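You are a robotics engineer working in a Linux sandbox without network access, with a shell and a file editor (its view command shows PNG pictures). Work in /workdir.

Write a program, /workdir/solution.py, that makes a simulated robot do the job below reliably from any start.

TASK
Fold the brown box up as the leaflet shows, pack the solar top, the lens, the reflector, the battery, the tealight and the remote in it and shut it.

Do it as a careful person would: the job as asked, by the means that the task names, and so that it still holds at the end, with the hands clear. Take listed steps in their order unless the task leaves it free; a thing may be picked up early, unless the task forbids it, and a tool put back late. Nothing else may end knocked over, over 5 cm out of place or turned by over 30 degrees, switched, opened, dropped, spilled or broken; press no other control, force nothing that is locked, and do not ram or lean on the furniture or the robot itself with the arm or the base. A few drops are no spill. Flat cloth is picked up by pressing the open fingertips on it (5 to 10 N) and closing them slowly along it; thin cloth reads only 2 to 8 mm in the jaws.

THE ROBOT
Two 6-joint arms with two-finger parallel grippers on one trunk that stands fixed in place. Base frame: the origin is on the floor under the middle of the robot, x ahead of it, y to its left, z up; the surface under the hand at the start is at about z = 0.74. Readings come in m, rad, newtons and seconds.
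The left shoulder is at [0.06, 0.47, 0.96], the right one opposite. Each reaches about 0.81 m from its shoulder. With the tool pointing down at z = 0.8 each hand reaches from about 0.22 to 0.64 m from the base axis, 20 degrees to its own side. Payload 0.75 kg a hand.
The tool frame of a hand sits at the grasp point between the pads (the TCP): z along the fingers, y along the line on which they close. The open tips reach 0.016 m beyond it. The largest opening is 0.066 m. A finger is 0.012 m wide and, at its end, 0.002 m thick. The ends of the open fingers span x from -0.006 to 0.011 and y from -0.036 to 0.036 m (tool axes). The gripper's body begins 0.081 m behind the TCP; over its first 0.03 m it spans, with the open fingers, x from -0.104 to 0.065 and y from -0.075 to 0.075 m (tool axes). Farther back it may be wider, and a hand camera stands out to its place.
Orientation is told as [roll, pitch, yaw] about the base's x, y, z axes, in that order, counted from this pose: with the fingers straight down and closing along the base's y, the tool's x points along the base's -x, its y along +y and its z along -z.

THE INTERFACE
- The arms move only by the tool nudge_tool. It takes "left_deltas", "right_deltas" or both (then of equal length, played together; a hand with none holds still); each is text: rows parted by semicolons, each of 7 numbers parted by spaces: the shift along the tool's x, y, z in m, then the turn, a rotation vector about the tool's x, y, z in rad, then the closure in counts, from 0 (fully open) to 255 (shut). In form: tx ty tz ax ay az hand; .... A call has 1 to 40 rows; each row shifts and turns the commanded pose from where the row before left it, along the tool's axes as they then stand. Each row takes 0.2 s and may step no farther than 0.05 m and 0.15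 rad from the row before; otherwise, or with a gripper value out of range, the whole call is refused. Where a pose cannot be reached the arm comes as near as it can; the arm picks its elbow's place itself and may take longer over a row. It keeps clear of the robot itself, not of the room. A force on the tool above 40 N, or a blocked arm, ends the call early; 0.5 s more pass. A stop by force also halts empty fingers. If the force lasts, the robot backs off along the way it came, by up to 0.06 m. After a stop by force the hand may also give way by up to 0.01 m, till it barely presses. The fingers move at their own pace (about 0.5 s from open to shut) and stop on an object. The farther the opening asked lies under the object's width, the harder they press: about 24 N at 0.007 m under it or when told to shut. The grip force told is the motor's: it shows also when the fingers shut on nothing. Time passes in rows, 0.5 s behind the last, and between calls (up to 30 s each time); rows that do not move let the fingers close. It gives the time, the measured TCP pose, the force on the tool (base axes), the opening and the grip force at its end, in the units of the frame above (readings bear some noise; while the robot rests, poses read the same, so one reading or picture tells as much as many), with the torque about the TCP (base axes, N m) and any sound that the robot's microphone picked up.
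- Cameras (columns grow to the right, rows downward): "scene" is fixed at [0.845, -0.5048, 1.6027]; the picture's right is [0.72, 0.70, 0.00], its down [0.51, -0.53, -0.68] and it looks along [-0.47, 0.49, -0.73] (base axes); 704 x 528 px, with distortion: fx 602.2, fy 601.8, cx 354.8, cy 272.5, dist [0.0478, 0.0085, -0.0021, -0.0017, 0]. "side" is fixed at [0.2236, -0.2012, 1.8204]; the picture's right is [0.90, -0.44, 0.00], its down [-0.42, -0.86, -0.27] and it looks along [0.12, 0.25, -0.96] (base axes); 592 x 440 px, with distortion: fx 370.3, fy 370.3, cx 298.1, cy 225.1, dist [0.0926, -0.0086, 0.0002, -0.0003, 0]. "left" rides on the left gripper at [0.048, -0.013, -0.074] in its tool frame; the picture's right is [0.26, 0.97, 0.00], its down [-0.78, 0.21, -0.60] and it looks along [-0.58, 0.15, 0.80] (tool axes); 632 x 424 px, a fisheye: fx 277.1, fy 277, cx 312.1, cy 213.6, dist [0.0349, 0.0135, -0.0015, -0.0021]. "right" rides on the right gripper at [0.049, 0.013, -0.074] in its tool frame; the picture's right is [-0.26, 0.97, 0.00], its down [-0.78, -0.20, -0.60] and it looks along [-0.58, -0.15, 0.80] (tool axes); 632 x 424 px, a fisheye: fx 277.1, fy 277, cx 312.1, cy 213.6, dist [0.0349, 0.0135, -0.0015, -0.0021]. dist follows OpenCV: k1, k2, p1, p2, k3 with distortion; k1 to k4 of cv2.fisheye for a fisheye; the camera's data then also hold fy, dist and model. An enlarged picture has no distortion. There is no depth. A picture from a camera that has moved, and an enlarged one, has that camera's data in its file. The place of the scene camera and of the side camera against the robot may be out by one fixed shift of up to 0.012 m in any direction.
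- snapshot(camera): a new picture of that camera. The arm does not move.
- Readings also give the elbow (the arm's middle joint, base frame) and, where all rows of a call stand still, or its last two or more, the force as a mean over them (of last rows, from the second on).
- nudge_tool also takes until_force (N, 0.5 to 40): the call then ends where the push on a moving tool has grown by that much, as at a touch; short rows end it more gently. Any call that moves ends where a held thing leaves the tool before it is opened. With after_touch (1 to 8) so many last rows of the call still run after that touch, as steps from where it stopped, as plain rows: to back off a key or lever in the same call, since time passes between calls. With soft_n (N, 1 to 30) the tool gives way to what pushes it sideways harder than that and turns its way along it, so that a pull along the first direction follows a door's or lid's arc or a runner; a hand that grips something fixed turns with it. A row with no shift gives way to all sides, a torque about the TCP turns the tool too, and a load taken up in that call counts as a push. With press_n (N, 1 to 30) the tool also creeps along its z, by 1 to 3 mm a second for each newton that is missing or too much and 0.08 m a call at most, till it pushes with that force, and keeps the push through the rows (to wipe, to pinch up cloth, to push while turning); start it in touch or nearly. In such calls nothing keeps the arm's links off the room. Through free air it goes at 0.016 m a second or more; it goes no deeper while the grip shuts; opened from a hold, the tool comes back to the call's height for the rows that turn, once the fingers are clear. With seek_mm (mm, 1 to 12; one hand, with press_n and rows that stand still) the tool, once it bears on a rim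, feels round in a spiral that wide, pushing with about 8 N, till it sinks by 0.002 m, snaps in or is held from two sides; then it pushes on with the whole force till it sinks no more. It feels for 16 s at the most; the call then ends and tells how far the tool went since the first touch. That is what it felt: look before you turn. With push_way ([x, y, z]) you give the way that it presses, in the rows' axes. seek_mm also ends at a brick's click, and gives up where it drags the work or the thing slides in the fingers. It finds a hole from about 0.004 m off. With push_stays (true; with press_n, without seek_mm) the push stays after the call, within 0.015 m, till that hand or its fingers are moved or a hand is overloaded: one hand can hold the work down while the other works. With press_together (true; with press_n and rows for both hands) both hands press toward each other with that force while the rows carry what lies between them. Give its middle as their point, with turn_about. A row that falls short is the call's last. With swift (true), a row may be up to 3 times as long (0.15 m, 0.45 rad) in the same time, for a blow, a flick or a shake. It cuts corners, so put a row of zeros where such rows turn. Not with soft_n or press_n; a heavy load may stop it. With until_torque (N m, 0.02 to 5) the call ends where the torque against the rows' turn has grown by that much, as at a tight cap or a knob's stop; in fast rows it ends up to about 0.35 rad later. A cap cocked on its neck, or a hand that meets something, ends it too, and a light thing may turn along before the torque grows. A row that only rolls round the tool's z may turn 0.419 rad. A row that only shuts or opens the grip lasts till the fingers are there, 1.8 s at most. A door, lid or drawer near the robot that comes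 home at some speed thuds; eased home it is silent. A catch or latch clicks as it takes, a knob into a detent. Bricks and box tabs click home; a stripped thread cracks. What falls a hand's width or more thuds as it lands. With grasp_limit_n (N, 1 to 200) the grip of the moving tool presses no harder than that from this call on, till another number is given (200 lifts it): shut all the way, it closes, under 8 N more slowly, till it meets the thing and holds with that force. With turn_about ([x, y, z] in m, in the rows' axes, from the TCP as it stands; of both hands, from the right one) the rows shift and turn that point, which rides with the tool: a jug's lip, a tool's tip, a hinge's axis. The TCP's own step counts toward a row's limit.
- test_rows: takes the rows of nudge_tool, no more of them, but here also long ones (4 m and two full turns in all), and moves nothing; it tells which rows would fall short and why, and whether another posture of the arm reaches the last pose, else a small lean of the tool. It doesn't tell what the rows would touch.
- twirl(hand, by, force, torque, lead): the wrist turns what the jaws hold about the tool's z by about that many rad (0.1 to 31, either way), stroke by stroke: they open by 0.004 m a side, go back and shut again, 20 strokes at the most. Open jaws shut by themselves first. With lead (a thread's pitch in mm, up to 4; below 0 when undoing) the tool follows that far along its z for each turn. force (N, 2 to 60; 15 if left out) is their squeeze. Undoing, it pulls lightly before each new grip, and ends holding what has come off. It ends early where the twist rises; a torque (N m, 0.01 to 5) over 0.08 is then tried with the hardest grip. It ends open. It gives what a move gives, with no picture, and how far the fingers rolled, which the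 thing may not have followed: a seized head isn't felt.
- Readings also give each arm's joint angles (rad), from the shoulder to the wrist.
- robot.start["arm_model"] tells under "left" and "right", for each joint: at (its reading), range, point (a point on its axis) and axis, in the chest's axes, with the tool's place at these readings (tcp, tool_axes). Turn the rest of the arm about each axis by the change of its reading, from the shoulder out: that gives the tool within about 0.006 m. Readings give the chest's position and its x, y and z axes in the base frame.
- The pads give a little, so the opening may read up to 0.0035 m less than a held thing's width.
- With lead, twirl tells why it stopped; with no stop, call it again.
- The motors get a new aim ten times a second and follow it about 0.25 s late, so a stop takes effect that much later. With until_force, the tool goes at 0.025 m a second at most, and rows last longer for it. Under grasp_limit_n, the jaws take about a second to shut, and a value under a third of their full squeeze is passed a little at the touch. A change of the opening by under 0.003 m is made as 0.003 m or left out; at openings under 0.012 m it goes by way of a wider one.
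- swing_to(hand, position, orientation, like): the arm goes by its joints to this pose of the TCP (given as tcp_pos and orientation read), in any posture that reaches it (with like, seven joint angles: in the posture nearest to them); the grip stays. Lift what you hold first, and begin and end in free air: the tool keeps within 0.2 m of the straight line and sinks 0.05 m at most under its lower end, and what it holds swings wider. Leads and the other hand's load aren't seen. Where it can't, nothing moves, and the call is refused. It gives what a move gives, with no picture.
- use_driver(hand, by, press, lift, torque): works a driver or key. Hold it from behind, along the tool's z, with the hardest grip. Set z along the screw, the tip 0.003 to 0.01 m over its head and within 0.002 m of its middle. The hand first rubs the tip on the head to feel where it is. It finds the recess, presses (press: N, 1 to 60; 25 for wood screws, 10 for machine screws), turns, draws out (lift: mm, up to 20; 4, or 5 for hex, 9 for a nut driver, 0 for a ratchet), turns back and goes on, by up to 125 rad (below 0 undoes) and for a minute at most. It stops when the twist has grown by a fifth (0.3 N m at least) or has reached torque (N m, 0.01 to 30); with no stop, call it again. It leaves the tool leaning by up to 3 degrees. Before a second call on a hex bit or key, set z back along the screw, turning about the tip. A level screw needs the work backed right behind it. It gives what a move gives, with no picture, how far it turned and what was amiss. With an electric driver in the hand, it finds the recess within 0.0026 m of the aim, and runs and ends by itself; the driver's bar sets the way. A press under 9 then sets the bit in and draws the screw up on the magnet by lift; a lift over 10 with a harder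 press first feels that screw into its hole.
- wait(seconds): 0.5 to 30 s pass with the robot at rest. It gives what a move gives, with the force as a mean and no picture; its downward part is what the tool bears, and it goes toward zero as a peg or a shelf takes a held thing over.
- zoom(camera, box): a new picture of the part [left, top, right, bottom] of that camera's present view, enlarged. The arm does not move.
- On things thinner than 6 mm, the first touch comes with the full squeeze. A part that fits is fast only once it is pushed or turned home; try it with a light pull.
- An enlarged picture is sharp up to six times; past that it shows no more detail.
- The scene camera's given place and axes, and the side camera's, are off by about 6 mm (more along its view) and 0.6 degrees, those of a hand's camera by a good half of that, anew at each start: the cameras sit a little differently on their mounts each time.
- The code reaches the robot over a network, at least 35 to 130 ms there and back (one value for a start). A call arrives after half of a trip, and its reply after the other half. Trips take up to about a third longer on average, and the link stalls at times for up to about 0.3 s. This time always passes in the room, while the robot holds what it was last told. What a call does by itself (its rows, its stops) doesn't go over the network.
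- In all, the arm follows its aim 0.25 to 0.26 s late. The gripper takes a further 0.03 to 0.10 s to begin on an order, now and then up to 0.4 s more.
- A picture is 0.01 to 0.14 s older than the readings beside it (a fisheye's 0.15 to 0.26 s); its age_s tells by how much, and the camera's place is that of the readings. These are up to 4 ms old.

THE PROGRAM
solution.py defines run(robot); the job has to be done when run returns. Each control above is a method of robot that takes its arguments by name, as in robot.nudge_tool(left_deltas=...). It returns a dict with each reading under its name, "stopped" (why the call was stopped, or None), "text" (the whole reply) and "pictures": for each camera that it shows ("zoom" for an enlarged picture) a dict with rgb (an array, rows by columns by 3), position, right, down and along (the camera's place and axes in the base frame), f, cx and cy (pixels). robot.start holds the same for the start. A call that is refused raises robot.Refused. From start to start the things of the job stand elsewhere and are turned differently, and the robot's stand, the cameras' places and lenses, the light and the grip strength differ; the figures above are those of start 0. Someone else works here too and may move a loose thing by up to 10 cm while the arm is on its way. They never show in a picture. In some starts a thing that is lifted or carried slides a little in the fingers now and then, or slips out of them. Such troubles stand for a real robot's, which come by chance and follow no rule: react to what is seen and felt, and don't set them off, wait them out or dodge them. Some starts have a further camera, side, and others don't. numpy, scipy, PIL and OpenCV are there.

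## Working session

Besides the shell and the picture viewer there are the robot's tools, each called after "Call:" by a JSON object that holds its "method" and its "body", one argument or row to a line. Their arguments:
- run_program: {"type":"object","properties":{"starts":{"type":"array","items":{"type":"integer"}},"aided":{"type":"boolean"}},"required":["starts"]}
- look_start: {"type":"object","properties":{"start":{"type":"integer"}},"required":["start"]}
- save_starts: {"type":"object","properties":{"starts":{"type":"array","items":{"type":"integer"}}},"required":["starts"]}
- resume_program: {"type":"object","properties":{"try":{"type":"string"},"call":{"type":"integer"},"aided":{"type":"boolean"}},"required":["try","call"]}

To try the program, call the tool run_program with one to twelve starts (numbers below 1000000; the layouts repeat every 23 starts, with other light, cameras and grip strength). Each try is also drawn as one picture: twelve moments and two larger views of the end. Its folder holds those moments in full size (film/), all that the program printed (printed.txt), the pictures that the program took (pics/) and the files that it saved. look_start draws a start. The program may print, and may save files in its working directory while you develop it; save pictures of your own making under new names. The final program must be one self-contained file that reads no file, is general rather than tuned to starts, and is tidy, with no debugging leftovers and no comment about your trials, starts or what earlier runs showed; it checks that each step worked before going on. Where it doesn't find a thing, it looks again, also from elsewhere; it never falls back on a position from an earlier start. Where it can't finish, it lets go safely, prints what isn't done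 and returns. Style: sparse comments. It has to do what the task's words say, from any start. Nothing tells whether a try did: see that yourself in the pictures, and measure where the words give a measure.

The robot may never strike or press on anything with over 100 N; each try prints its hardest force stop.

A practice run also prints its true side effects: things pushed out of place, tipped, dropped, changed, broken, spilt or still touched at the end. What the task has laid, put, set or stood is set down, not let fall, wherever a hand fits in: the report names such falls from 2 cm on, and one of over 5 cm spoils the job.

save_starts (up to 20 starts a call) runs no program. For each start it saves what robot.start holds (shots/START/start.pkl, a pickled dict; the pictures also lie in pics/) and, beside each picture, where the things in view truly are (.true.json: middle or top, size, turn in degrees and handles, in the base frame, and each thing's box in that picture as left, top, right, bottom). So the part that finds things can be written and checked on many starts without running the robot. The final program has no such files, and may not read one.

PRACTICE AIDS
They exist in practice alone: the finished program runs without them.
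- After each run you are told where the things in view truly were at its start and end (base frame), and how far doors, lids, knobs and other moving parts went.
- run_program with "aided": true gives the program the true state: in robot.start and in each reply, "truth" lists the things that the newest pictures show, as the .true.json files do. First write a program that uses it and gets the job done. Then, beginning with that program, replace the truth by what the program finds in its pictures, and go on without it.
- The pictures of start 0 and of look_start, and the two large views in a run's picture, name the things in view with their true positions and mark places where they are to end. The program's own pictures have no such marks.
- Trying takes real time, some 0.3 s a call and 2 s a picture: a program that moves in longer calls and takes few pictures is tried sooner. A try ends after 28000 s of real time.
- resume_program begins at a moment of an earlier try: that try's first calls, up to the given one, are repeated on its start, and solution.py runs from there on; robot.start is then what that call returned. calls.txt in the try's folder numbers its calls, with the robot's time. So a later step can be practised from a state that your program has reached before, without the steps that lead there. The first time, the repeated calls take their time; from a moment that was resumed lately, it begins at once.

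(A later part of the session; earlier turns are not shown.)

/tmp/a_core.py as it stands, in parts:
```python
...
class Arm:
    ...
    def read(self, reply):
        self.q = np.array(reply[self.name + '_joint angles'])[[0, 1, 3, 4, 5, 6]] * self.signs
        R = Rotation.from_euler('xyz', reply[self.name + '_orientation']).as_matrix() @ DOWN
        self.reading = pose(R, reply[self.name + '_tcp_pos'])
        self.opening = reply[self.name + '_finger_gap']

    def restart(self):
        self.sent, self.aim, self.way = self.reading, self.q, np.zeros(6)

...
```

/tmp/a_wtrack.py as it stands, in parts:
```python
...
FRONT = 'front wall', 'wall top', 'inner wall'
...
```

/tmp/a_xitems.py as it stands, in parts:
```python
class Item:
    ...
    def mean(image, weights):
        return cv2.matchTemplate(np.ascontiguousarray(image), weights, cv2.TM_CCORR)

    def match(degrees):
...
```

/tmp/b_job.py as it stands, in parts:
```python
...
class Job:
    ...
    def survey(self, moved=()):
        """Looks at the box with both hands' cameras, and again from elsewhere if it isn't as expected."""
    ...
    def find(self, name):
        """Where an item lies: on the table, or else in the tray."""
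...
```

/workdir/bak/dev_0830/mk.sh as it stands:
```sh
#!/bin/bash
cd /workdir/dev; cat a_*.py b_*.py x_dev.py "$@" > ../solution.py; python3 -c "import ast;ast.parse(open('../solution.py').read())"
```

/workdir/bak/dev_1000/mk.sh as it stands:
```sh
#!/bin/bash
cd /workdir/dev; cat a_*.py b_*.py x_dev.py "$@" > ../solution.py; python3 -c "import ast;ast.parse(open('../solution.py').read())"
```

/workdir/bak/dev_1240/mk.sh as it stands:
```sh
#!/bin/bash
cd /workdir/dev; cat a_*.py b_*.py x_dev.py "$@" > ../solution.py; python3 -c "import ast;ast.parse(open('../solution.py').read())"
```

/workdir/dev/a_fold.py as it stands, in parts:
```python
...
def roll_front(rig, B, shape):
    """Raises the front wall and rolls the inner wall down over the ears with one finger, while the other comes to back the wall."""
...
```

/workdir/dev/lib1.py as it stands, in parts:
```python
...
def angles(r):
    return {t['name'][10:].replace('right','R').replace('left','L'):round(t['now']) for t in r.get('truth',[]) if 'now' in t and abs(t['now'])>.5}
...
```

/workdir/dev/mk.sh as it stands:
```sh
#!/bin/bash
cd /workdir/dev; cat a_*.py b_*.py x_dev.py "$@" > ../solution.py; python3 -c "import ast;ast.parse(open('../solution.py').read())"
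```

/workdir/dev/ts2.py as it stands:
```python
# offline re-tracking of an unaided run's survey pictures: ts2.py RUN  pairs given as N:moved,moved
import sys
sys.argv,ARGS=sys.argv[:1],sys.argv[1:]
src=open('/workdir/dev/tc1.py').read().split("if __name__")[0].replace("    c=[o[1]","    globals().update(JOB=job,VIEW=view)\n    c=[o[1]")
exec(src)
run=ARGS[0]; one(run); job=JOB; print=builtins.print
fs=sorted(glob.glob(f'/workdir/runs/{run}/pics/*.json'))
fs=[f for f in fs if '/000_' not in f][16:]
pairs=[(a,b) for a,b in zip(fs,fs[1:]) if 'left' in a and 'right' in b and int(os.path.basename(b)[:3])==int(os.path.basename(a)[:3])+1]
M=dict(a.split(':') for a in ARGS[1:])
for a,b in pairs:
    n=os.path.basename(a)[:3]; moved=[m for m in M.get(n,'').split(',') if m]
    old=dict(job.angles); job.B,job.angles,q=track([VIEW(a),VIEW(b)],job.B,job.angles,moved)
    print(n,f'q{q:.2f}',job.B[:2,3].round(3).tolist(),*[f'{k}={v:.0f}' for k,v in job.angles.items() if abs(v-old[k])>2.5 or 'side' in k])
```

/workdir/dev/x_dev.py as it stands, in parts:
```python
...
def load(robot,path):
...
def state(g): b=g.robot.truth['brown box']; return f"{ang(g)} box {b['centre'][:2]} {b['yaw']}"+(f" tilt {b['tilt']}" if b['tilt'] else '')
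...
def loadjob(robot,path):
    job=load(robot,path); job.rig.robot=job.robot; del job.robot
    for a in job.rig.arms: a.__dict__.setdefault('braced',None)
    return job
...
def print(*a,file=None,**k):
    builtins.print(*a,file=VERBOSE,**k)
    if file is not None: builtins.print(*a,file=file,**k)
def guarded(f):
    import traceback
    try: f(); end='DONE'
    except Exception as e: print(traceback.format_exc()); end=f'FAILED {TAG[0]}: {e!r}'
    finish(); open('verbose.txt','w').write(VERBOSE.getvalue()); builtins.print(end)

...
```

```bash
cd /workdir; grep snapshot runs/081_start129/calls.txt | tail -9 | tr '\n' ';'; ls runs/082_start129/c*.pkl | sed 's/.*\/c//;s/.pkl//' | sort -n | tr '\n' ' '; grep -n '^##' runs/082_start129/verbose.txt | sed -n '11,18p'; awk '/## creasing the front/,/## seating/' runs/082_start129/verbose.txt | cut -c1-170
```

```text
343 759.0 s snapshot;360 806.8 s snapshot;361 806.9 s snapshot;405 890.9 s snapshot;406 891.0 s snapshot;435 958.4 s snapshot;436 958.5 s snapshot;465 1027.0 s snapshot;466 1027.1 s snapshot;58 68 97 107 138 150 190 200 238 247 288 331 342 407 417 427 444 461 482 494 511 535 545 577 619 646 685 719 755 106:## folding the back ears in 0 call 288
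124:## folding the front wall 0 call 331
127:## creasing the front wall 0 call 342
157:## seating the tabs 0 call 407
161:## moving the box 0 call 417
163:## solar top 0 call 427
190:## moving the box 0 call 535
192:## creasing the far wing 0 call 545
## creasing the front wall 0 call 342
creasing the front wall JUMP brown box 352 [0.416, -0.098, 0.742] [0.416, -0.074, 0.81] 0.126
tipped gap 1.9 Nside=89.5 fwall=38.2 walltop=2.4 bwall=-3.1 [0.416, -0.073] -179.0 tilt 40
JUMP brown box 354 [0.416, -0.073, 0.81] [0.417, -0.096, 0.76] 0.126
 q95 [-4 -1 -0.7] fwall=7/7 Nside=91/90 @0.413,-0.099,0
 a 15 e [-1.   0.5] b [ 0.6 -0.3] gap 0 0 fwall=12.1 [0.417, -0.098] -179.0
 a 30 e [-0.6  2.4] b [ 1.  -1.7] gap 0 0 fwall=22.2 walltop=3.3 innerwall=2.8 [0.417, -0.098] -179.0
 a 45 e [-0.7  2.8] b [ 1.4 -3.4] gap 0 0 fwall=31.0 walltop=6.9 innerwall=6.0 [0.417, -0.098] -179.0
 a 60 e [0.8 1.7] b [ 0.9 -4.4] gap 0 0 fwall=39.8 walltop=9.7 innerwall=8.6 [0.417, -0.098] -179.0
 a 75 e [-1.2  2.2] b [ 1.6 -5.8] gap 5 5 fwall=57.0 walltop=9.1 innerwall=8.2 [0.417, -0.098] -179.0
 a 90 e [-2.1 -0.3] b [ 2.9 -5.6] gap 21 21 fwall=74.4 walltop=7.6 innerwall=6.7 [0.417, -0.098] -179.0
 a 105 e [-0.9 -2.4] b [ 3.5 -4.1] gap 37 37 fwall=89.2 walltop=6.7 innerwall=5.9 [0.417, -0.098] -179.0
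 a 120 e [ 0.4 -1.3] b [ 3.2 -3.3] gap 53 53 fwall=90.6 walltop=15.7 innerwall=12.7 [0.417, -0.098] -179.0
 a 135 e [-0.6 -0.9] b [ 3.6 -2.8] gap 64 64 fwall=90.7 walltop=31.0 innerwall=13.4 [0.417, -0.098] -179.0
 a 150 e [ 1.4 -4. ] b [ 2.7 -0.4] gap 62 62 fwall=90.7 walltop=48.3 innerwall=13.0 [0.417, -0.098] -179.0
 a 165 e [ 2.8 -3.9] b [1. 2.] gap 58 59 fwall=90.7 walltop=64.8 innerwall=12.9 [0.417, -0.098] -179.0
 a 180 e [ 4.8 -5.7] b [-1.8  5.4] gap 51 53 fwall=90.6 walltop=84.3 innerwall=11.4 [0.417, -0.098] -179.0
 a 195 e [ 2.  -0.5] b [-3.   5.7] gap 45 46 fwall=90.6 walltop=93.7 innerwall=10.0 [0.417, -0.098] -179.0
 a 210 e [0.1 4.3] b [-3.1  3.1] gap 40 41 fwall=90.5 walltop=97.2 innerwall=14.5 [0.417, -0.098] -179.0
 a 225 e [1.2 5.4] b [-3.8 -0.1] gap 36 38 fwall=90.6 walltop=98.3 innerwall=31.0 [0.417, -0.098] -179.0
 a 240 e [2.5 6.1] b [-5.3 -3.7] gap 29 31 fwall=90.5 walltop=98.0 innerwall=48.7 [0.417, -0.098] -179.0
 lock [-30.4   1. ] gap 31.5 fwall=90.3 walltop=97.3 innerwall=57.4 [0.418, -0.099] -179.0
 lock [-8.9  3.6] gap 8.9 fwall=90.4 walltop=70.7 innerwall=109.4 [0.418, -0.099] -179.0
 lock [-8.2  3.3] gap 8.8 fwall=90.4 walltop=70.6 innerwall=109.5 [0.418, -0.099] -179.0
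 lock [-8.2  3.3] gap 8.8 fwall=90.4 walltop=70.7 innerwall=109.5 [0.418, -0.099] -179.0
 lock [-8.3  3.3] gap 9.0 fwall=90.4 walltop=70.8 innerwall=109.3 [0.418, -0.099] -179.0
 lock [-8.6  3.3] gap 9.5 fwall=90.0 walltop=71.7 innerwall=108.4 [0.418, -0.099] -179.0
 lock [-10.2   3. ] gap 11.8 fwall=89.7 walltop=75.1 innerwall=103.8 [0.418, -0.099] -179.0
 lock [-11.8   2.9] gap 14.9 fwall=89.7 walltop=75.5 innerwall=103.4 [0.418, -0.099] -179.0
 q95 [-3 0 -0.8] fwall=90/90 walltop=88/76 innerwall=92/103 Fside=91/0 @0.415,-0.099,0
## seating the tabs 0 call 407
```

```bash
cd /workdir; cat > dev/x46.py <<'E'
def adopt(robot,path):
    job=loadjob(robot,path)
    for a in job.rig.arms: a.read(robot.start); a.restart(); a.astray=True
    return job
_n=note
def note(g,text,only=''): _n(g,text,'wall|side|fear')
def run(robot):
    def f():
        job=adopt(robot,'082_start129/c342')
        job.angles.update({'near side':81,'near front ear':86,'near back ear':85})
        job.survey(['front wall']); print(state(job.rig))
        roll_front(job.rig,job.B,[job.angles[c] for c in FRONT]); job.survey(['front wall'])
    guarded(f)
E
dev/mk.sh x46.py
```

```text
(no output)
```

Call:
{"method": "resume_program", "body": {
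  "try": "081_start129",
  "call": 361,
  "aided": true
}}

```text
start 129: the program ran to its end; ended at 897 s after 51 calls; force stops 1, the hardest at 40 N; side effects: none; picture: runs/084_start129/film.png
truly, at the start (base frame, m): brown box middle [0.416, -0.064, 0.741], turned 174.0 degrees; solar top middle [0.357, 0.218, 0.75], turned -3.0 degrees; brown box inside top [0.415, -0.065, 0.743], turned 174.0 degrees; lens middle [0.341, 0.322, 0.751], turned -23.0 degrees; reflector middle [0.449, 0.211, 0.752], turned -23.0 degrees; battery middle [0.442, 0.337, 0.748], turned 18.0 degrees; tealight middle [0.519, 0.215, 0.753], turned 7.0 degrees; remote middle [0.642, 0.23, 0.748], turned -4.0 degrees; brown box right side middle [0.289, -0.049, 0.741], turned to 0.0 degrees (shut 90.0, open 0.0); brown box right front ear middle [0.304, 0.082, 0.741], turned to -0.0 degrees (shut 90.0, open 0.0); brown box front wall middle [0.43, 0.068, 0.741], turned to -0.0 degrees (shut 90.0, open 0.0); brown box right back ear middle [0.275, -0.18, 0.741], turned to 0.0 degrees (shut 90.0, open 0.0); brown box wall top middle [0.434, 0.096, 0.741], turned to -0.0 degrees (shut 90.0, open 0.0); brown box inner wall middle [0.437, 0.125, 0.741], turned to 0.0 degrees (shut 90.0, open 0.0); brown box back wall middle [0.401, -0.195, 0.741], turned to -0.0 degrees (shut 90.0, open 0.0); brown box left side middle [0.542, -0.078, 0.741], turned to 0.0 degrees (shut 90.0, open 0.0)
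truly, at the end (base frame, m): brown box middle [0.417, -0.097, 0.741], turned -179.0 degrees; solar top middle [0.357, 0.218, 0.75], turned -3.0 degrees; brown box inside top [0.417, -0.099, 0.743], turned -179.0 degrees; lens middle [0.341, 0.322, 0.751], turned -23.0 degrees; reflector middle [0.449, 0.211, 0.752], turned -23.0 degrees; battery middle [0.442, 0.337, 0.748], turned 18.0 degrees; tealight middle [0.519, 0.215, 0.753], turned 7.0 degrees; remote middle [0.642, 0.23, 0.748], turned -4.0 degrees; brown box right front ear middle [0.339, 0.006, 0.771], turned to 86.8 degrees (shut 90.0, open 0.0); brown box inner wall middle [0.415, 0.018, 0.799], turned to 70.6 degrees (shut 90.0, open 0.0); brown box wall top middle [0.415, 0.041, 0.785], turned to 33.3 degrees (shut 90.0, open 0.0); brown box right side middle [0.311, -0.099, 0.767], turned to 81.2 degrees (shut 90.0, open 0.0); brown box right lid wing middle [0.302, -0.362, 0.742], turned to 0.9 degrees (shut 90.0, open 0.0); brown box front wall middle [0.415, 0.025, 0.762], turned to 51.8 degrees (shut 90.0, open 0.0); brown box lid middle [0.42, -0.357, 0.742], turned to -0.0 degrees (shut 90.0, open 0.0); brown box lid flap middle [0.421, -0.479, 0.742], turned to 0.5 degrees (shut 90.0, open 0.0)
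truly, parts that move: brown box right side turns from 90 (shut) to 0 (open) degrees: 0 at the start, 0 to 145.9 on the way, 81.2 at the end; brown box right front ear turns from 90 (shut) to 0 (open) degrees: -0 at the start, -29.1 to 146.3 on the way, 86.8 at the end; brown box front wall turns from 90 (shut) to 0 (open) degrees: -0 at the start, -0.1 to 91.5 on the way, 51.8 at the end; brown box right back ear turns from 90 (shut) to 0 (open) degrees: 0 at the start, -29.1 to 146.5 on the way, 86.1 at the end; brown box wall top turns from 90 (shut) to 0 (open) degrees: -0 at the start, -0 to 59.7 on the way, 33.3 at the end; brown box inner wall turns from 90 (shut) to 0 (open) degrees: 0 at the start, 0 to 122.1 on the way, 70.6 at the end; brown box back wall turns from 90 (shut) to 0 (open) degrees: -0 at the start, -3.1 to 12.5 on the way, 0 at the end; brown box left side turns from 90 (shut) to 0 (open) degrees: 0 at the start, 0 to 156.4 on the way, 87.9 at the end
DONE
```

```bash
cd /workdir; grep -v TEXT runs/084_start129/verbose.txt | cut -c1-170
```

```text
resync left [-0. -0. -0. -0.  0.  0.]
resync right [-0. -0. -0. -0.  0.  0.]
 q94 [-3 0 -0.5] fwall=8/7 Nfear=84/86 @0.413,-0.098,0
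Nfear=86.0 Nside=81.2 Nlidwing=1.0 fwall=7.4 walltop=1.2 box [0.416, -0.098] -179.0
 a 15 e [-1.8 -0.1] b [1.1 0.1] gap 0 0 Nfear=86.0 fwall=11.7 walltop=1.2 Fside=85.2 Ffear=89.5 [0.416, -0.098] -179.0
 a 30 e [-0.9  0. ] b [1.6 0. ] gap 0 0 Nfear=86.0 fwall=21.6 walltop=2.6 innerwall=2.2 Fside=85.2 Ffear=89.5 [0.416, -0.098] -179.0
 a 45 e [ 0.3 -0.6] b [1.4 0.4] gap 0 0 Nfear=86.0 fwall=30.1 walltop=6.1 innerwall=5.3 Fside=85.2 Ffear=89.5 [0.416, -0.098] -179.0
 a 60 e [-2.1  2.3] b [ 2.7 -1. ] gap 0 0 Nfear=86.0 fwall=40.4 walltop=10.0 innerwall=8.9 Fside=85.2 Ffear=89.5 [0.417, -0.098] -179.0
 a 75 e [-0.1  1.3] b [ 2.7 -1.8] gap 5 5 Nfear=86.0 fwall=55.9 walltop=9.1 innerwall=8.2 Fside=85.2 Ffear=89.5 [0.417, -0.098] -179.0
 a 90 e [1.3 0.5] b [ 1.9 -2.1] gap 21 22 Nfear=86.0 fwall=71.3 walltop=8.2 innerwall=7.2 Fside=85.2 Ffear=89.5 [0.417, -0.098] -179.0
 a 105 e [1.1 0. ] b [ 1.3 -2.1] gap 37 37 Nfear=89.0 fwall=87.0 walltop=7.1 innerwall=6.2 Fside=85.2 Ffear=89.5 [0.417, -0.098] -179.0
 a 120 e [-0.9  1.3] b [ 1.8 -2.9] gap 53 54 Nfear=94.8 fwall=91.1 walltop=14.4 innerwall=12.3 Fside=85.0 Ffear=100.7 [0.417, -0.098] -179.0
 a 135 e [-0.7 -1.4] b [ 2.3 -2.1] gap 64 64 Nfear=97.0 fwall=91.4 walltop=28.9 innerwall=13.2 Fside=84.8 Ffear=105.0 [0.417, -0.098] -179.0
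 a 150 e [ 1.6 -4. ] b [1.3 0.3] gap 62 62 Nfear=98.1 fwall=91.4 walltop=46.6 innerwall=12.9 Fside=84.7 Ffear=104.9 [0.417, -0.097] -179.0
 a 165 e [ 3.7 -5. ] b [-0.9  3.3] gap 58 59 Nfear=97.9 fwall=91.5 walltop=45.3 innerwall=35.4 Fside=84.7 Ffear=106.1 [0.417, -0.097] -179.0
 a 180 e [ 4.2 -2.1] b [-3.4  4.6] gap 51 53 Nfear=97.3 fwall=91.3 walltop=45.1 innerwall=49.7 Fside=84.6 Ffear=103.0 [0.417, -0.097] -179.0
 a 195 e [1.3 0.7] b [-4.2  4.2] gap 45 46 Nfear=95.3 fwall=91.0 walltop=40.8 innerwall=67.9 Fside=84.5 Ffear=98.0 [0.417, -0.097] -179.0
 a 210 e [-0.1  0.8] b [-4.1  3.7] gap 40 40 Nfear=93.4 fwall=90.7 walltop=42.4 innerwall=81.4 Fside=84.6 Ffear=94.0 [0.417, -0.097] -179.0
 a 225 e [1.2 3.5] b [-4.8  1.6] gap 36 37 Nfear=92.6 fwall=90.7 walltop=41.8 innerwall=92.9 Fside=84.7 Ffear=92.6 [0.417, -0.097] -179.0
 a 240 e [ 0.9 10.1] b [-5.4 -4.4] gap 29 32 Nfear=91.9 fwall=90.6 walltop=41.7 innerwall=102.5 Fside=85.4 Ffear=91.9 [0.417, -0.098] -179.0
 lock [-31.    3.2] gap 33.1 Nfear=89.4 Nside=86.1 fwall=88.9 walltop=40.2 innerwall=108.4 Fside=86.1 Ffear=89.5 [0.417, -0.098] -179.0
 lock [-8.2  1.7] gap 8.7 Nfear=90.0 fwall=90.6 walltop=57.2 innerwall=122.1 Fside=87.5 Ffear=90.0 [0.417, -0.098] -179.0
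 lock [-7.2  0.9] gap 8.6 Nfear=90.0 fwall=90.5 walltop=58.6 innerwall=120.8 Fside=87.8 Ffear=90.0 [0.417, -0.097] -179.0
 lock [-7.8  0.8] gap 8.7 Nfear=90.0 fwall=90.5 walltop=59.0 innerwall=120.4 Fside=87.8 Ffear=90.0 [0.417, -0.097] -179.0
 lock [-7.9  0.8] gap 8.9 Nfear=90.0 fwall=90.5 walltop=59.3 innerwall=120.2 Fside=87.9 Ffear=90.0 [0.417, -0.097] -179.0
 lock [-8.5  1.9] gap 9.3 Nfear=90.0 fwall=90.5 walltop=59.7 innerwall=119.8 Fside=87.9 Ffear=90.0 [0.417, -0.097] -179.0
 lock [-9.9  1.5] gap 10.6 Nfear=90.0 fwall=90.5 walltop=57.0 innerwall=120.8 Fside=87.9 Ffear=90.0 [0.417, -0.097] -179.0
 lock [-12.9   1.3] gap 15.3 Nfear=89.8 fwall=90.2 walltop=55.0 innerwall=118.7 Fside=87.9 Ffear=89.8 [0.417, -0.097] -179.0
 q89 [-4 -0 -0.5] fwall=50/52 walltop=60/33 innerwall=36/71 @0.413,-0.098,1
```

```bash
cd /workdir
python3 - <<'E'
import pickle,glob,numpy as np,collections
D=collections.defaultdict(list)
for f in sorted(glob.glob('/workdir/runs/08[02]_*/jlog.pkl')):
    J=pickle.load(open(f,'rb')); best={}
    for e in J:
        k=(e['tag'],e['arm']); n=np.linalg.norm(e['F'])
        if n>best.get(k,(0,))[0]: best[k]=(n,e['F'],e['st'][1])
    for k,v in best.items(): D[k].append(v)
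for k,v in D.items():
    n=sorted(round(x[0]) for x in v)
    if n[-1]>=27: print(k,n,np.round(np.mean([x[1] for x in v],0)),collections.Counter(x[2] for x in v).most_common(1))
J=pickle.load(open('/workdir/runs/082_start129/jlog.pkl','rb'))
print([ (np.round(e['F']).astype(int).tolist()) for e in J if e['tag']=='folding the near side up' and e['arm']=='right' and e['st'][1] in('push','press')])
E
python3 - <<'E'
import glob,re
for f in sorted(glob.glob('/workdir/runs/07[024]_*/verbose.txt')+glob.glob('/workdir/runs/08[02]_*/verbose.txt')):
    t=open(f).read(); tag=''
    for l in t.split('\n'):
        if l.startswith('##'): tag=l[3:]
        if l.startswith('stopped') and 'left the tool' not in l: print(f[14:26],tag,'|',l[:110])
E
```

```text
('moving the box', 'left') [22, 22, 23, 23, 24, 24, 24, 25, 26, 26, 27] [-12.  10.  18.] [('drag', 11)]
('creasing the near side', 'left') [23, 26, 26, 27, 27, 27, 27, 28, 29, 30, 30] [-2.  3. 26.] [('push', 9)]
('creasing the near side', 'right') [24, 25, 26, 27, 28, 28, 28, 28, 29, 29, 29] [25.  9. -4.] [('push', 11)]
('creasing the far side', 'right') [25, 26, 26, 26, 26, 26, 27, 28, 28, 29, 33] [ 3.  1. 25.] [('push', 6)]
('folding the far side up', 'left') [26, 26, 26, 26, 27, 27, 27, 28, 28, 30, 30] [-0.  1. 26.] [('push', 8)]
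('folding the far side up', 'right') [23, 24, 25, 25, 26, 26, 26, 27, 27, 27, 27] [22.  8. -8.] [('push', 11)]
('folding the near side up', 'right') [23, 24, 24, 24, 25, 25, 25, 26, 27, 28, 30] [-3. -2. 25.] [('press', 10)]
('folding the near side up', 'left') [26, 26, 26, 27, 27, 28, 28, 28, 29, 30, 30] [-11.  15.  21.] [('push', 11)]
('creasing the front wall', 'left') [25, 26, 27, 28, 28, 28, 28, 28, 29, 29, 31] [-8. 13. 19.] [('roll_front', 6)]
('creasing the front wall', 'right') [25, 26, 27, 27, 27, 27, 28, 28, 30, 30, 32] [-4. -4. 26.] [('roll_front', 8)]
('solar top', 'left') [17, 18, 19, 19, 20, 20, 20, 22, 22, 24, 27] [-3.  4. -1.] [('settle', 6)]
('creasing the far wing', 'right') [20, 23, 23, 24, 24, 25, 25, 26, 26, 26, 27] [ 19.   3. -15.] [('raise_wing', 11)]
('creasing the far wing', 'left') [23, 28, 31, 35, 36, 37, 37, 37, 37, 37, 38] [-12.  14.  29.] [('raise_wing', 11)]
('folding the far wing in', 'left') [24, 25, 26, 26, 27, 28, 28, 28, 28, 30, 32] [-4.  4. 26.] [('press', 7)]
('creasing the near wing', 'left') [28, 32, 32, 34, 34, 34, 35, 36, 36, 37, 38] [-6. 13. 31.] [('raise_wing', 11)]
('folding the near wing in', 'left') [23, 25, 26, 26, 27, 28, 28, 28, 28, 29, 29] [-5.  6. 25.] [('push', 6)]
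('folding the flap in', 'left') [32, 32, 32, 34, 35, 35, 36, 37, 38, 39, 39] [-11.  17.  29.] [('push', 11)]
[[-3, -4, 25], [-2, -4, 23], [4, 1, 22], [4, 0, 23], [-4, -4, 20], [4, -2, 21], [4, 0, 22], [3, 0, 21], [7, 0, 22], [7, 2, 23], [-1, -2, 22], [2, -1, 21], [1, -1, 20], [4, 0, 18], [-7, -4, 16], [0, 0, 15], [4, 1, 14], [2, 0, 14], [2, 0, 12], [2, 0, 12]]
070_start48/ creasing the far wing 0 call 532 | stopped: stopped in row 4 (right hand): the force on the tool passed its limit at 40 N (the readings are from 
070_start48/ creasing the far wing 1 call 561 | stopped: stopped in row 4 (right hand): the force on the tool passed its limit at 40 N (the readings are from 
070_start48/ creasing the far wing 2 call 590 | stopped: stopped in row 4 (right hand): the force on the tool passed its limit at 40 N (the readings are from 
070_start50/ creasing the far wing 0 call 535 | stopped: stopped in row 4 (right hand): the force on the tool passed its limit at 40 N (the readings are from 
070_start50/ creasing the far wing 1 call 561 | stopped: stopped in row 3 (right hand): the force on the tool passed its limit at 40 N (the readings are from 
070_start50/ creasing the far wing 2 call 589 | stopped: stopped in row 4 (right hand): the force on the tool passed its limit at 40 N (the readings are from 
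070_start51/ creasing the far wing 0 call 533 | stopped: stopped in row 4 (right hand): the force on the tool passed its limit at 40 N (the readings are from 
070_start51/ creasing the far wing 1 call 559 | stopped: stopped in row 4 (right hand): the force on the tool passed its limit at 40 N (the readings are from 
070_start51/ creasing the far wing 2 call 590 | stopped: stopped in row 3 (right hand): the force on the tool passed its limit at 40 N (the readings are from 
070_start63/ creasing the far wing 0 call 530 | stopped: stopped in row 4 (right hand): the force on the tool passed its limit at 40 N (the readings are from 
070_start66/ creasing the far wing 0 call 492 | stopped: stopped in row 4 (right hand): the force on the tool passed its limit at 40 N (the readings are from 
070_start66/ creasing the far wing 1 call 519 | stopped: stopped in row 4 (right hand): the force on the tool passed its limit at 40 N (the readings are from 
070_start66/ creasing the far wing 2 call 547 | stopped: stopped in row 4 (right hand): the force on the tool passed its limit at 40 N (the readings are from 
072_start57/ creasing the far wing 0 call 532 | stopped: stopped in row 3 (left hand): the force on the tool passed its limit at 40 N (the readings are from a
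072_start60/ folding the front wall 0 call 315 | stopped: stopped in row 6 (left hand): the force on the tool passed its limit at 40 N (the readings are from a
080_start106 creasing the far wing 0 call 558 | stopped: stopped in row 18 (left hand): the force on the tool passed its limit at 40 N (the readings are from 
080_start119 creasing the far wing 0 call 582 | stopped: stopped in row 3 (left hand): the force on the tool passed its limit at 40 N (the readings are from a
080_start122 folding the near side up 0 call 249 | stopped: stopped in row 3 (right hand): the force on the tool passed its limit at 40 N (the readings are from 
080_start122 folding the near side up 0 call 249 | stopped: stopped in row 8 (right hand): the force on the tool passed its limit at 40 N (the readings are from 
```

```bash
cd /workdir; awk '/## folding the near side up 0/,/## moving/' runs/080_start122/verbose.txt | cut -c1-330 | tail -14; python3 - <<'E'
import pickle,numpy as np
np.set_printoptions(linewidth=200,suppress=True,precision=0)
for r in '080_start122','082_start129','080_start103':
  J=pickle.load(open(f'/workdir/runs/{r}/jlog.pkl','rb')); print(r)
  E=[e for e in J if e['tag']=='folding the near side up' and e['st'][1] in('push','press')]
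  for n in sorted({e['n'] for e in E})[-10:]:
    print(n,*[f"{e['arm'][0]} F{np.round(e['F'])} off{1000*e['off']} tip{1000*e['tip']}" for e in E if e['n']==n])
E
```

```text
## folding the near side up 0 call 249
folding the near side up  a 18.633917705452347 e -0.6 2.8 b 0.4 -1.7 Nside=23.4 Fside=89.4 [0.425, -0.09] -180.0
 a 28.633917705452347 e 0.1 1.0 b 0.0 -2.3 Nside=31.0 Fside=89.4 [0.425, -0.09] -180.0
 a 38.63391770545235 e 0.4 -2.7 b -0.6 -0.7 Nside=36.2 Fside=89.4 [0.425, -0.09] -180.0
 a 48.63391770545235 e -0.2 -6.7 b -0.6 3.5 Nside=40.4 Fside=89.4 [0.425, -0.09] 180.0
TEXT 264 nudge_tool stops so far: 1, the hardest at 40 N
TEXT 264 nudge_tool stopped in row 3 (right hand): the force on the tool passed its limit at 40 N (the readings are from after the stop); the commanded pose is now the measured one
stopped: stopped in row 3 (right hand): the force on the tool passed its limit at 40 N (the readings are from after the stop); the commanded pose is now the measured one
stopped: stopped in row 8 (right hand): the force on the tool passed its limit at 40 N (the readings are from after the stop); the commanded pose is now the measured one
resync left [ 0. -0.  0. -0. -0.  0.]
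resync right [-0. -0. -0. -0.  0.  0.]
 q96 [-6 3 0.2] @0.421,-0.089,1
## moving the box 0 call 274
080_start122
302 l F[-13.  14.   3.] off[-22.  -7.  -4.] tip[331. -90. 788.] r F[ 3. -1. 23.] off[23.  6. 31.] tip[477. -92. 742.]
303 l F[-11.  14.   4.] off[-20.  -8.  -1.] tip[338. -91. 787.] r F[-2. -2. 22.] off[22.  6. 31.] tip[477. -92. 742.]
304 l F[-10.  11.   7.] off[-16.  -7.   2.] tip[344. -90. 783.] r F[ 8.  3. 22.] off[22.  7. 31.] tip[477. -92. 743.]
305 l F[-9. 10.  8.] off[-11.  -7.   3.] tip[349. -91. 777.] r F[-3. -3. 19.] off[21.  7. 31.] tip[477. -92. 743.]
306 l F[-9. 11.  9.] off[-11. -10.   8.] tip[347. -94. 775.] r F[ 4.  1. 18.] off[20.  7. 30.] tip[477. -92. 743.]
307 l F[-9. 11. 14.] off[-11. -12.  12.] tip[349. -96. 770.] r F[-4. -2. 16.] off[19.  8. 30.] tip[477. -92. 743.]
308 l F[-10.  14.  20.] off[ -9. -15.  20.] tip[352. -97. 767.] r F[-5. -3. 15.] off[18.  8. 30.] tip[477. -92. 743.]
310 l F[  6. -14.   4.] off[-10. -17.  18.] tip[353. -96. 763.] r F[-3. -2. 14.] off[18.  8. 29.] tip[477. -92. 743.]
312 l F[-4. -0. 11.] off[-13. -18.  17.] tip[353. -95. 761.] r F[-3. -1. 16.] off[18.  8. 29.] tip[477. -92. 743.]
314 l F[ 1. -2. -7.] off[-2.  1. -6.] tip[305. -91. 831.] r F[-4. -2. 14.] off[16.  9. 29.] tip[477. -92. 743.]
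082_start129
219 l F[-12.   9.   6.] off[-21. -12.   5.] tip[336. -98. 790.] r F[-1. -2. 22.] off[22.  6. 29.] tip[481. -97. 741.]
220 l F[-10.   9.   7.] off[-20. -12.   6.] tip[342. -98. 785.] r F[ 2. -1. 21.] off[22.  6. 30.] tip[481. -97. 742.]
221 l F[-10.  10.   7.] off[-17. -13.   8.] tip[348. -97. 781.] r F[ 1. -1. 20.] off[21.  7. 30.] tip[481. -97. 742.]
222 l F[-4. -0.  7.] off[-14. -12.   8.] tip[352. -97. 774.] r F[ 4. -0. 18.] off[21.  7. 30.] tip[482. -98. 743.]
223 l F[-10.  12.  10.] off[-13. -11.  11.] tip[354. -96. 771.] r F[-7. -4. 16.] off[20.  7. 30.] tip[482. -98. 742.]
224 l F[-12.  12.  14.] off[-13. -14.  15.] tip[ 354. -100.  767.] r F[ 0. -0. 15.] off[18.  8. 29.] tip[481. -97. 742.]
225 l F[-12.  14.  20.] off[-12. -17.  21.] tip[ 357. -102.  765.] r F[ 4.  1. 14.] off[18.  8. 28.] tip[482. -98. 742.]
227 l F[  6. -15.   3.] off[-12. -18.  19.] tip[ 359. -100.  762.] r F[ 2.  0. 14.] off[18.  8. 29.] tip[482. -98. 742.]
229 l F[-0. -8. 11.] off[-15. -20.  20.] tip[ 358. -100.  761.] r F[ 2.  0. 12.] off[18.  8. 29.] tip[482. -98. 742.]
231 l F[ 2. -2. -8.] off[-3.  0. -5.] tip[309. -98. 833.] r F[ 2.  0. 12.] off[15.  9. 28.] tip[481. -97. 742.]
080_start103
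249 l F[-12.  10.   7.] off[-24. -10.   2.] tip[334. -97. 788.] r F[ 0. -1. 21.] off[22.  7. 31.] tip[480. -96. 743.]
250 l F[-12.  10.   8.] off[-19. -11.   5.] tip[345. -97. 785.] r F[ 5.  1. 21.] off[21.  7. 31.] tip[480. -96. 743.]
251 l F[-11.  11.   6.] off[-16. -10.   6.] tip[349. -96. 780.] r F[ 0. -2. 21.] off[21.  7. 30.] tip[481. -97. 742.]
252 l F[-8.  7.  8.] off[-12.  -9.   8.] tip[354. -95. 775.] r F[-0. -1. 18.] off[20.  8. 30.] tip[480. -96. 743.]
253 l F[-8. 10. 11.] off[-12. -11.   9.] tip[353. -98. 770.] r F[-4. -3. 17.] off[19.  8. 30.] tip[481. -97. 743.]
254 l F[-12.  15.  14.] off[-11. -12.  15.] tip[355. -99. 768.] r F[ 6.  2. 14.] off[19.  8. 30.] tip[481. -97. 743.]
255 l F[-13.  16.  20.] off[-10. -14.  21.] tip[ 358. -101.  766.] r F[ 3.  1. 12.] off[19.  8. 30.] tip[482. -97. 743.]
257 l F[  6. -15.   5.] off[-10. -15.  16.] tip[ 360. -100.  760.] r F[ 2.  1. 12.] off[19.  9. 30.] tip[482. -97. 743.]
259 l F[  6. -16.   3.] off[-11. -17.  18.] tip[ 359. -100.  762.] r F[ 2.  1. 12.] off[18.  8. 29.] tip[482. -97. 743.]
261 l F[ 0.  0. -8.] off[-2.  2. -7.] tip[310. -95. 831.] r F[ 0.  0. 11.] off[16.  9. 29.] tip[482. -97. 743.]
```

```bash
cd /workdir; cat dev/dry.py dev/dry2.py
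```

```text
"""dry.py START [dx dy dyaw] : whole job with ideal arms; reports small margins"""
import sys,io,contextlib,json
exec(open("/workdir/dev/off.py").read())
from scipy.spatial import cKDTree
def boxpts(lo,hi,h=.012):
    ax=[np.linspace(a,b,max(2,int((b-a)/h)+1)) for a,b in zip(lo,hi)]
    P=np.stack(np.meshgrid(*ax),-1).reshape(-1,3)
    return P[np.any(np.isclose(P,lo)|np.isclose(P,hi),1)]
def hand(arm,gap):
    s=-1 if arm.name=='left' else 1
    body=[boxpts((-.02,-.076,-.1),(.02,.076,-.072)),boxpts((-.034,-.04,-.19),(.034,.04,-.095)),boxpts((.039,s*.013-.014,-.097),(.065,s*.013+.014,-.074)),boxpts((-.104,-.026,-.14),(-.03,.026,-.085))]
    f=[]
    for t in np.linspace(.12,1.3,10):
        u=min(t,1); z=.016-.065*t
        for sg in (1,-1):
            for x in np.linspace(.001-.028*u,.011+.018*u,4):
                for y in (gap/2+.008*u,gap/2+.002+.025*u): f.append((x,sg*y,z))
    return np.vstack(body),np.array(f)
ROWS=[]; real={}; MODE=['']
op=Arm.pushing
def pushing(s,T,F,point=fingertip()):
    A=op(s,T,F,point); real[s.name,tuple(np.round(A[:3,3],5))]=T; return A
Arm.pushing=pushing
def check(g,travel):
    pts={}; row={}
    for a in g.arms:
        T=real.get((a.name,tuple(np.round(a.goal[:3,3],5))),a.goal); q=a.solve(T,a.aim); a.q=a.aim if q is None else q; a.opening=a.gap
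        b,f=hand(a,a.gap); b=apply(T,b); f=apply(T,f); P=np.vstack([b,f]); pts[a]=P
        n=a.name[0]
        row[n+'.reach']=.603-dist(a,a.goal),.02; row[n+'.joint']=min((a.aim-JOINT_LOW).min(),(JOINT_HIGH-a.aim).min()),.12; row[n+'.q4']=a.aim[4],.2
        row[n+'.bodyz']=b[:,2].min()-.74,.015; low=P[P[:,2]<.85]
        if travel and a in travel: row[n+'.travelz']=P[:,2].min()-.74,.068
        C=apply(a.goal,np.vstack(hand(a,a.gap))); row[n+'.keep']=np.maximum(C[:,0]-.172,C[:,2]-.83).min(),.03
        if TAG[0] not in ITEMS and not JOB.packed:
            P2=np.vstack([P,apply(T,hand_points(a.gap))])
            row[n+'.items']=clearance(P2,[(pose(rot(Z,TR[k]['yaw']),[*TR[k]['centre'][:2],.74]),i.length,i.width,i.height+.005) for k,i in ITEMS.items()]),.015
        P=P[P[:,1]<.16]
        if len(P): row[n+'.leaflet']=(.60+.6*(P[:,2]-.74)-P[:,0]).min(),.03
    for a,o in (g.arms,g.arms[::-1]):
        q=a.aim+a.offsets; rise=UPPER_BEND-q[1]; e=a.shoulder+UPPER_ARM*np.array([np.cos(rise)*np.cos(q[0]),np.cos(rise)*np.sin(q[0]),np.sin(rise)])
        T=a.goal; L=np.linspace(T[:3,3]-HAND*T[:3,2],e,31)
        row[('travel' if travel else '')+a.name[0]+'.fore']=cKDTree(pts[o]).query(L)[0].min()-.035,.045
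    row['travelhands' if travel else 'hands']=cKDTree(pts[g.left]).query(pts[g.right])[0].min(),.025
    ROWS.append(row)
def play(g,plan,**k):
    travel=sys._getframe(1).f_code.co_name=='travel'; n=max(map(len,plan.values()))
    for i in range(n):
        for a,rows in plan.items(): a.aim,a.gap=rows[i]
        if travel or i==n-1: check(g,travel and list(plan))
    g.robot.n+=1+n//40; return True
Rig.play=play
Rig.call=lambda g,c,**k: {'stopped':None}
Rig.look=lambda *a,**k: None
Rig.settle=lambda *a,**k: None
def swing(g,arm,T): arm.q=arm.aim=arm.reach(T)
Rig.swing=swing
def flush():
    keys=sorted({k for r in ROWS for k in r}); bad=[]
    for k in keys:
        v=min(r[k] for r in ROWS if k in r)
        if v[0]<v[1]: bad.append(f'{k}={v[0]:.3f}')
    if bad: builtins.print(' ',TAG[0],*bad)
    ROWS.clear()
def tag(job,what,a): flush(); TAG[0]=what
def note(*a): pass
def glance(*a): pass
S=int(sys.argv[1]); TR={}
for f in glob.glob(f'/workdir/shots/{S}/pics/*.true.json'):
    for t in json.load(open(f))['things']: TR[t['name']]=t
OFF=pose(rot(Z,float(sys.argv[4])),[float(sys.argv[2]),float(sys.argv[3]),0]) if len(sys.argv)>2 else np.eye(4)
def report(*a): pass
record=report_item=report
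def track(views,B,A,moved,doubtful=()):
    w=TAG[0]; A=dict(A)
    for n in moved: A[n]=13 if 'creasing' in w else 95
    if 'side up' in w: A[moved[1]]=A[moved[2]]=-38
    if 'front wall' in moved and 'creasing' not in w: A['wall top']=90
    if 'tabs' in w: JOB.rig.clicks+=1
    if 'raising' in w: A['back wall']=35; A['lid']=15
    if 'shut' in w: A['lid']=A['back wall']=90
    return (WHERE[0] if WHERE else B),A,.9
WHERE=[]
oc,od=carry,drag
def carry(g,B,G): oc(g,B,G); WHERE[:]=[G@OFF]
def drag(g,B,G): od(g,B,G); WHERE[:]=[G@OFF]
def fit_box(v,B,A,**k): return B,A,.9
def match_item(view,item,near,reach,*a):
    n=[k for k in ITEMS if ITEMS[k] is item][0]; t=TR[n]; return .9,pose(rot(Z,t['yaw']),[*t['centre'][:2],.74])
Item.fills=lambda s,g: True
JOB=Job(Spy(Fake(S))); g=JOB.rig
t=TR['brown box']; JOB.B=pose(rot(Z,t['yaw']+180),[*t['centre'][:2],.74])
for a,s in zip(g.arms,(1,-1)): g.travel({a:pose(DOWN,[.3,s*.42,1.0])})
try: JOB.survey(); JOB.fold_sides(); JOB.fold_ears(); JOB.fold_front(); JOB.pack(); JOB.fold_lid(); JOB.shut(); JOB.stand_clear()
finally: flush(); builtins.print(g.robot.n,'calls')
src0=open('/workdir/dev/dry.py').read()
import sys; sys.argv=[sys.argv[0],'14']
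exec(src0[:src0.index('try: JOB.survey()')])
def trial(name,B,f):
    WHERE[:]=[B]; JOB.B=B; TAG[0]=''; JOB.survey(); ROWS.clear(); QS.clear()
    try: f(B); JOB.survey()
    except Trouble as e: builtins.print(name,'TROUBLE',e); ROWS.clear(); return
    TAG[0]=name; flush()
QS=[]
def at(x,y,a=0): return pose(rot(Z,a),[x,y,.74])
```

```bash
cd /workdir; python3 - <<'E'
import glob,re,pickle
import numpy as np
np.set_printoptions(linewidth=200,suppress=True,precision=0)
for f in sorted(glob.glob('/workdir/runs/07[024]_*/verbose.txt')+glob.glob('/workdir/runs/08[02]_*/verbose.txt')):
    t=open(f).read()
    if '## creasing the front' not in t: continue
    t=t[t.index('## creasing the front'):]; t=t[:t.find('## solar')]
    g=lambda l,k:float((re.search(' '+k+r'=([-\d.]+)',l) or [0,'nan'])[1])
    o=[f"{g(l,'walltop'):.0f}/{g(l,'innerwall'):.0f}" for l in t.split('\n') if re.match(r' a (165|195|240) ',l)]
    lk=[l for l in t.split('\n') if l.startswith(' lock')]
    print(f[18+5:26].rstrip('/'),*o,'L',f"{g(lk[-1],'walltop'):.0f}" if lk else '',t.count('## seating'),end=' | ')
print()
J=pickle.load(open(f'/workdir/runs/080_start122/jlog.pkl','rb'))
E=[e for e in J if e['tag']=='folding the near side up' and e['st'][1] in('push','press')]
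for n in sorted({e['n'] for e in E})[:7]:
    print(n,*[f"{e['arm'][0]} F{np.round(e['F'])} off{1000*e['off']} tip{1000*e['tip']} way{e['way']}" for e in E if e['n']==n])
E
```

```text
46 62/13 92/12 98/54 L 78 1 | 48 65/13 93/11 98/53 L 78 1 | 50 68/13 93/13 98/52 L 75 1 | 51 68/12 96/10 97/52 L 77 1 | 52 70/12 95/12 98/50 L 80 1 | 53 55/24 84/26 98/50 L 77 1 | 63 69/12 92/12 98/53 L 77 1 | 66 66/13 95/11 96/51 L 77 1 | 47 62/14 94/11 97/50 L 80 1 | 56 63/14 90/14 98/50 L 78 1 | 57 68/13 94/12 97/53 L 70 2 | 58 67/13 96/11 98/52 L 78 1 | 60 3/3 1/1 -1/nan 66/14 L -2 0 | 61 54/24 88/22 98/56 L 78 1 | 62 65/13 94/12 98/50 L 78 1 | 50 69/12 95/12 97/53 L 70 2 | 54 64/12 93/10 98/46 L 75 1 | 59 70/13 95/12 98/54 L 78 1 | 60 64/14 95/12 98/52 L 70 2 | 64 67/13 93/12 97/48 L 79 1 | 65 62/12 95/10 98/48 L 70 2 | 67 69/13 94/13 98/53 L 78 1 | 68 65/13 92/12 98/52 L 77 1 | 103 61/19 86/21 98/50 L 75 1 | 106 54/23 86/22 98/55 L 75 1 | 107 65/13 94/10 98/47 L 78 1 | 109 64/17 93/16 97/52 L 78 1 | 112 66/13 96/10 98/50 L 78 1 | 118 67/13 96/10 98/51 L 79 1 | 119 65/15 93/14 97/60 L 70 2 | 121 69/12 94/12 98/51 L 77 1 | 122 57/21 91/18 98/49 L 80 0 | 129 65/13 94/10 98/49 L 76 1 | 132 67/13 92/12 97/54 L 77 1 | 
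253 r F[-8. -4. 24.] off[14. 10. 30.] tip[482. -95. 743.] way[-1.  1.  1. -1. -1. -1.]
260 l F[-8.  2. -6.] off[-26.  -7.  -7.] tip[ 305. -100.  759.] way[ 1. -1. -1.  1.  1. -1.] r F[ 4.  1. 24.] off[22.  7. 32.] tip[482. -95. 743.] way[ 1.  1.  1. -0.  1.  1.]
261 l F[ -5.  -4. -11.] off[-27. -10.  -8.] tip[ 307. -100.  765.] way[ 1. -1. -1.  1.  1. -1.] r F[ 4.  0. 24.] off[22.  7. 31.] tip[481. -95. 742.] way[ 1.  1.  1. -0.  1.  1.]
262 l F[  4. -16. -10.] off[-28.  -9. -10.] tip[304. -97. 769.] way[-1. -1.  1.  1.  1. -1.] r F[ 7.  2. 21.] off[22.  7. 31.] tip[481. -95. 742.] way[ 0.  1.  1. -0.  0.  1.]
263 l F[  3. -17. -14.] off[-30.  -8. -13.] tip[300. -96. 771.] way[-1. -1.  1.  1.  1. -1.] r F[ 5.  2. 21.] off[21.  7. 31.] tip[481. -95. 742.] way[-1.  1.  0. -0. -0.  1.]
264 l F[ 1. -5. -1.] off[0. 0. 0.] tip[292. -99. 775.] way[0. 0. 0. 0. 0. 0.] r F[ 0. -1.  3.] off[0. 0. 0.] tip[483. -96. 744.] way[0. 0. 0. 0. 0. 0.]
265 l F[-0. -2.  3.] off[0. 0. 0.] tip[ 304. -103.  802.] way[0. 0. 0. 0. 0. 0.] r F[-0.  1.  1.] off[0. 0. 0.] tip[483. -96. 743.] way[0. 0. 0. 0. 0. 0.]
```

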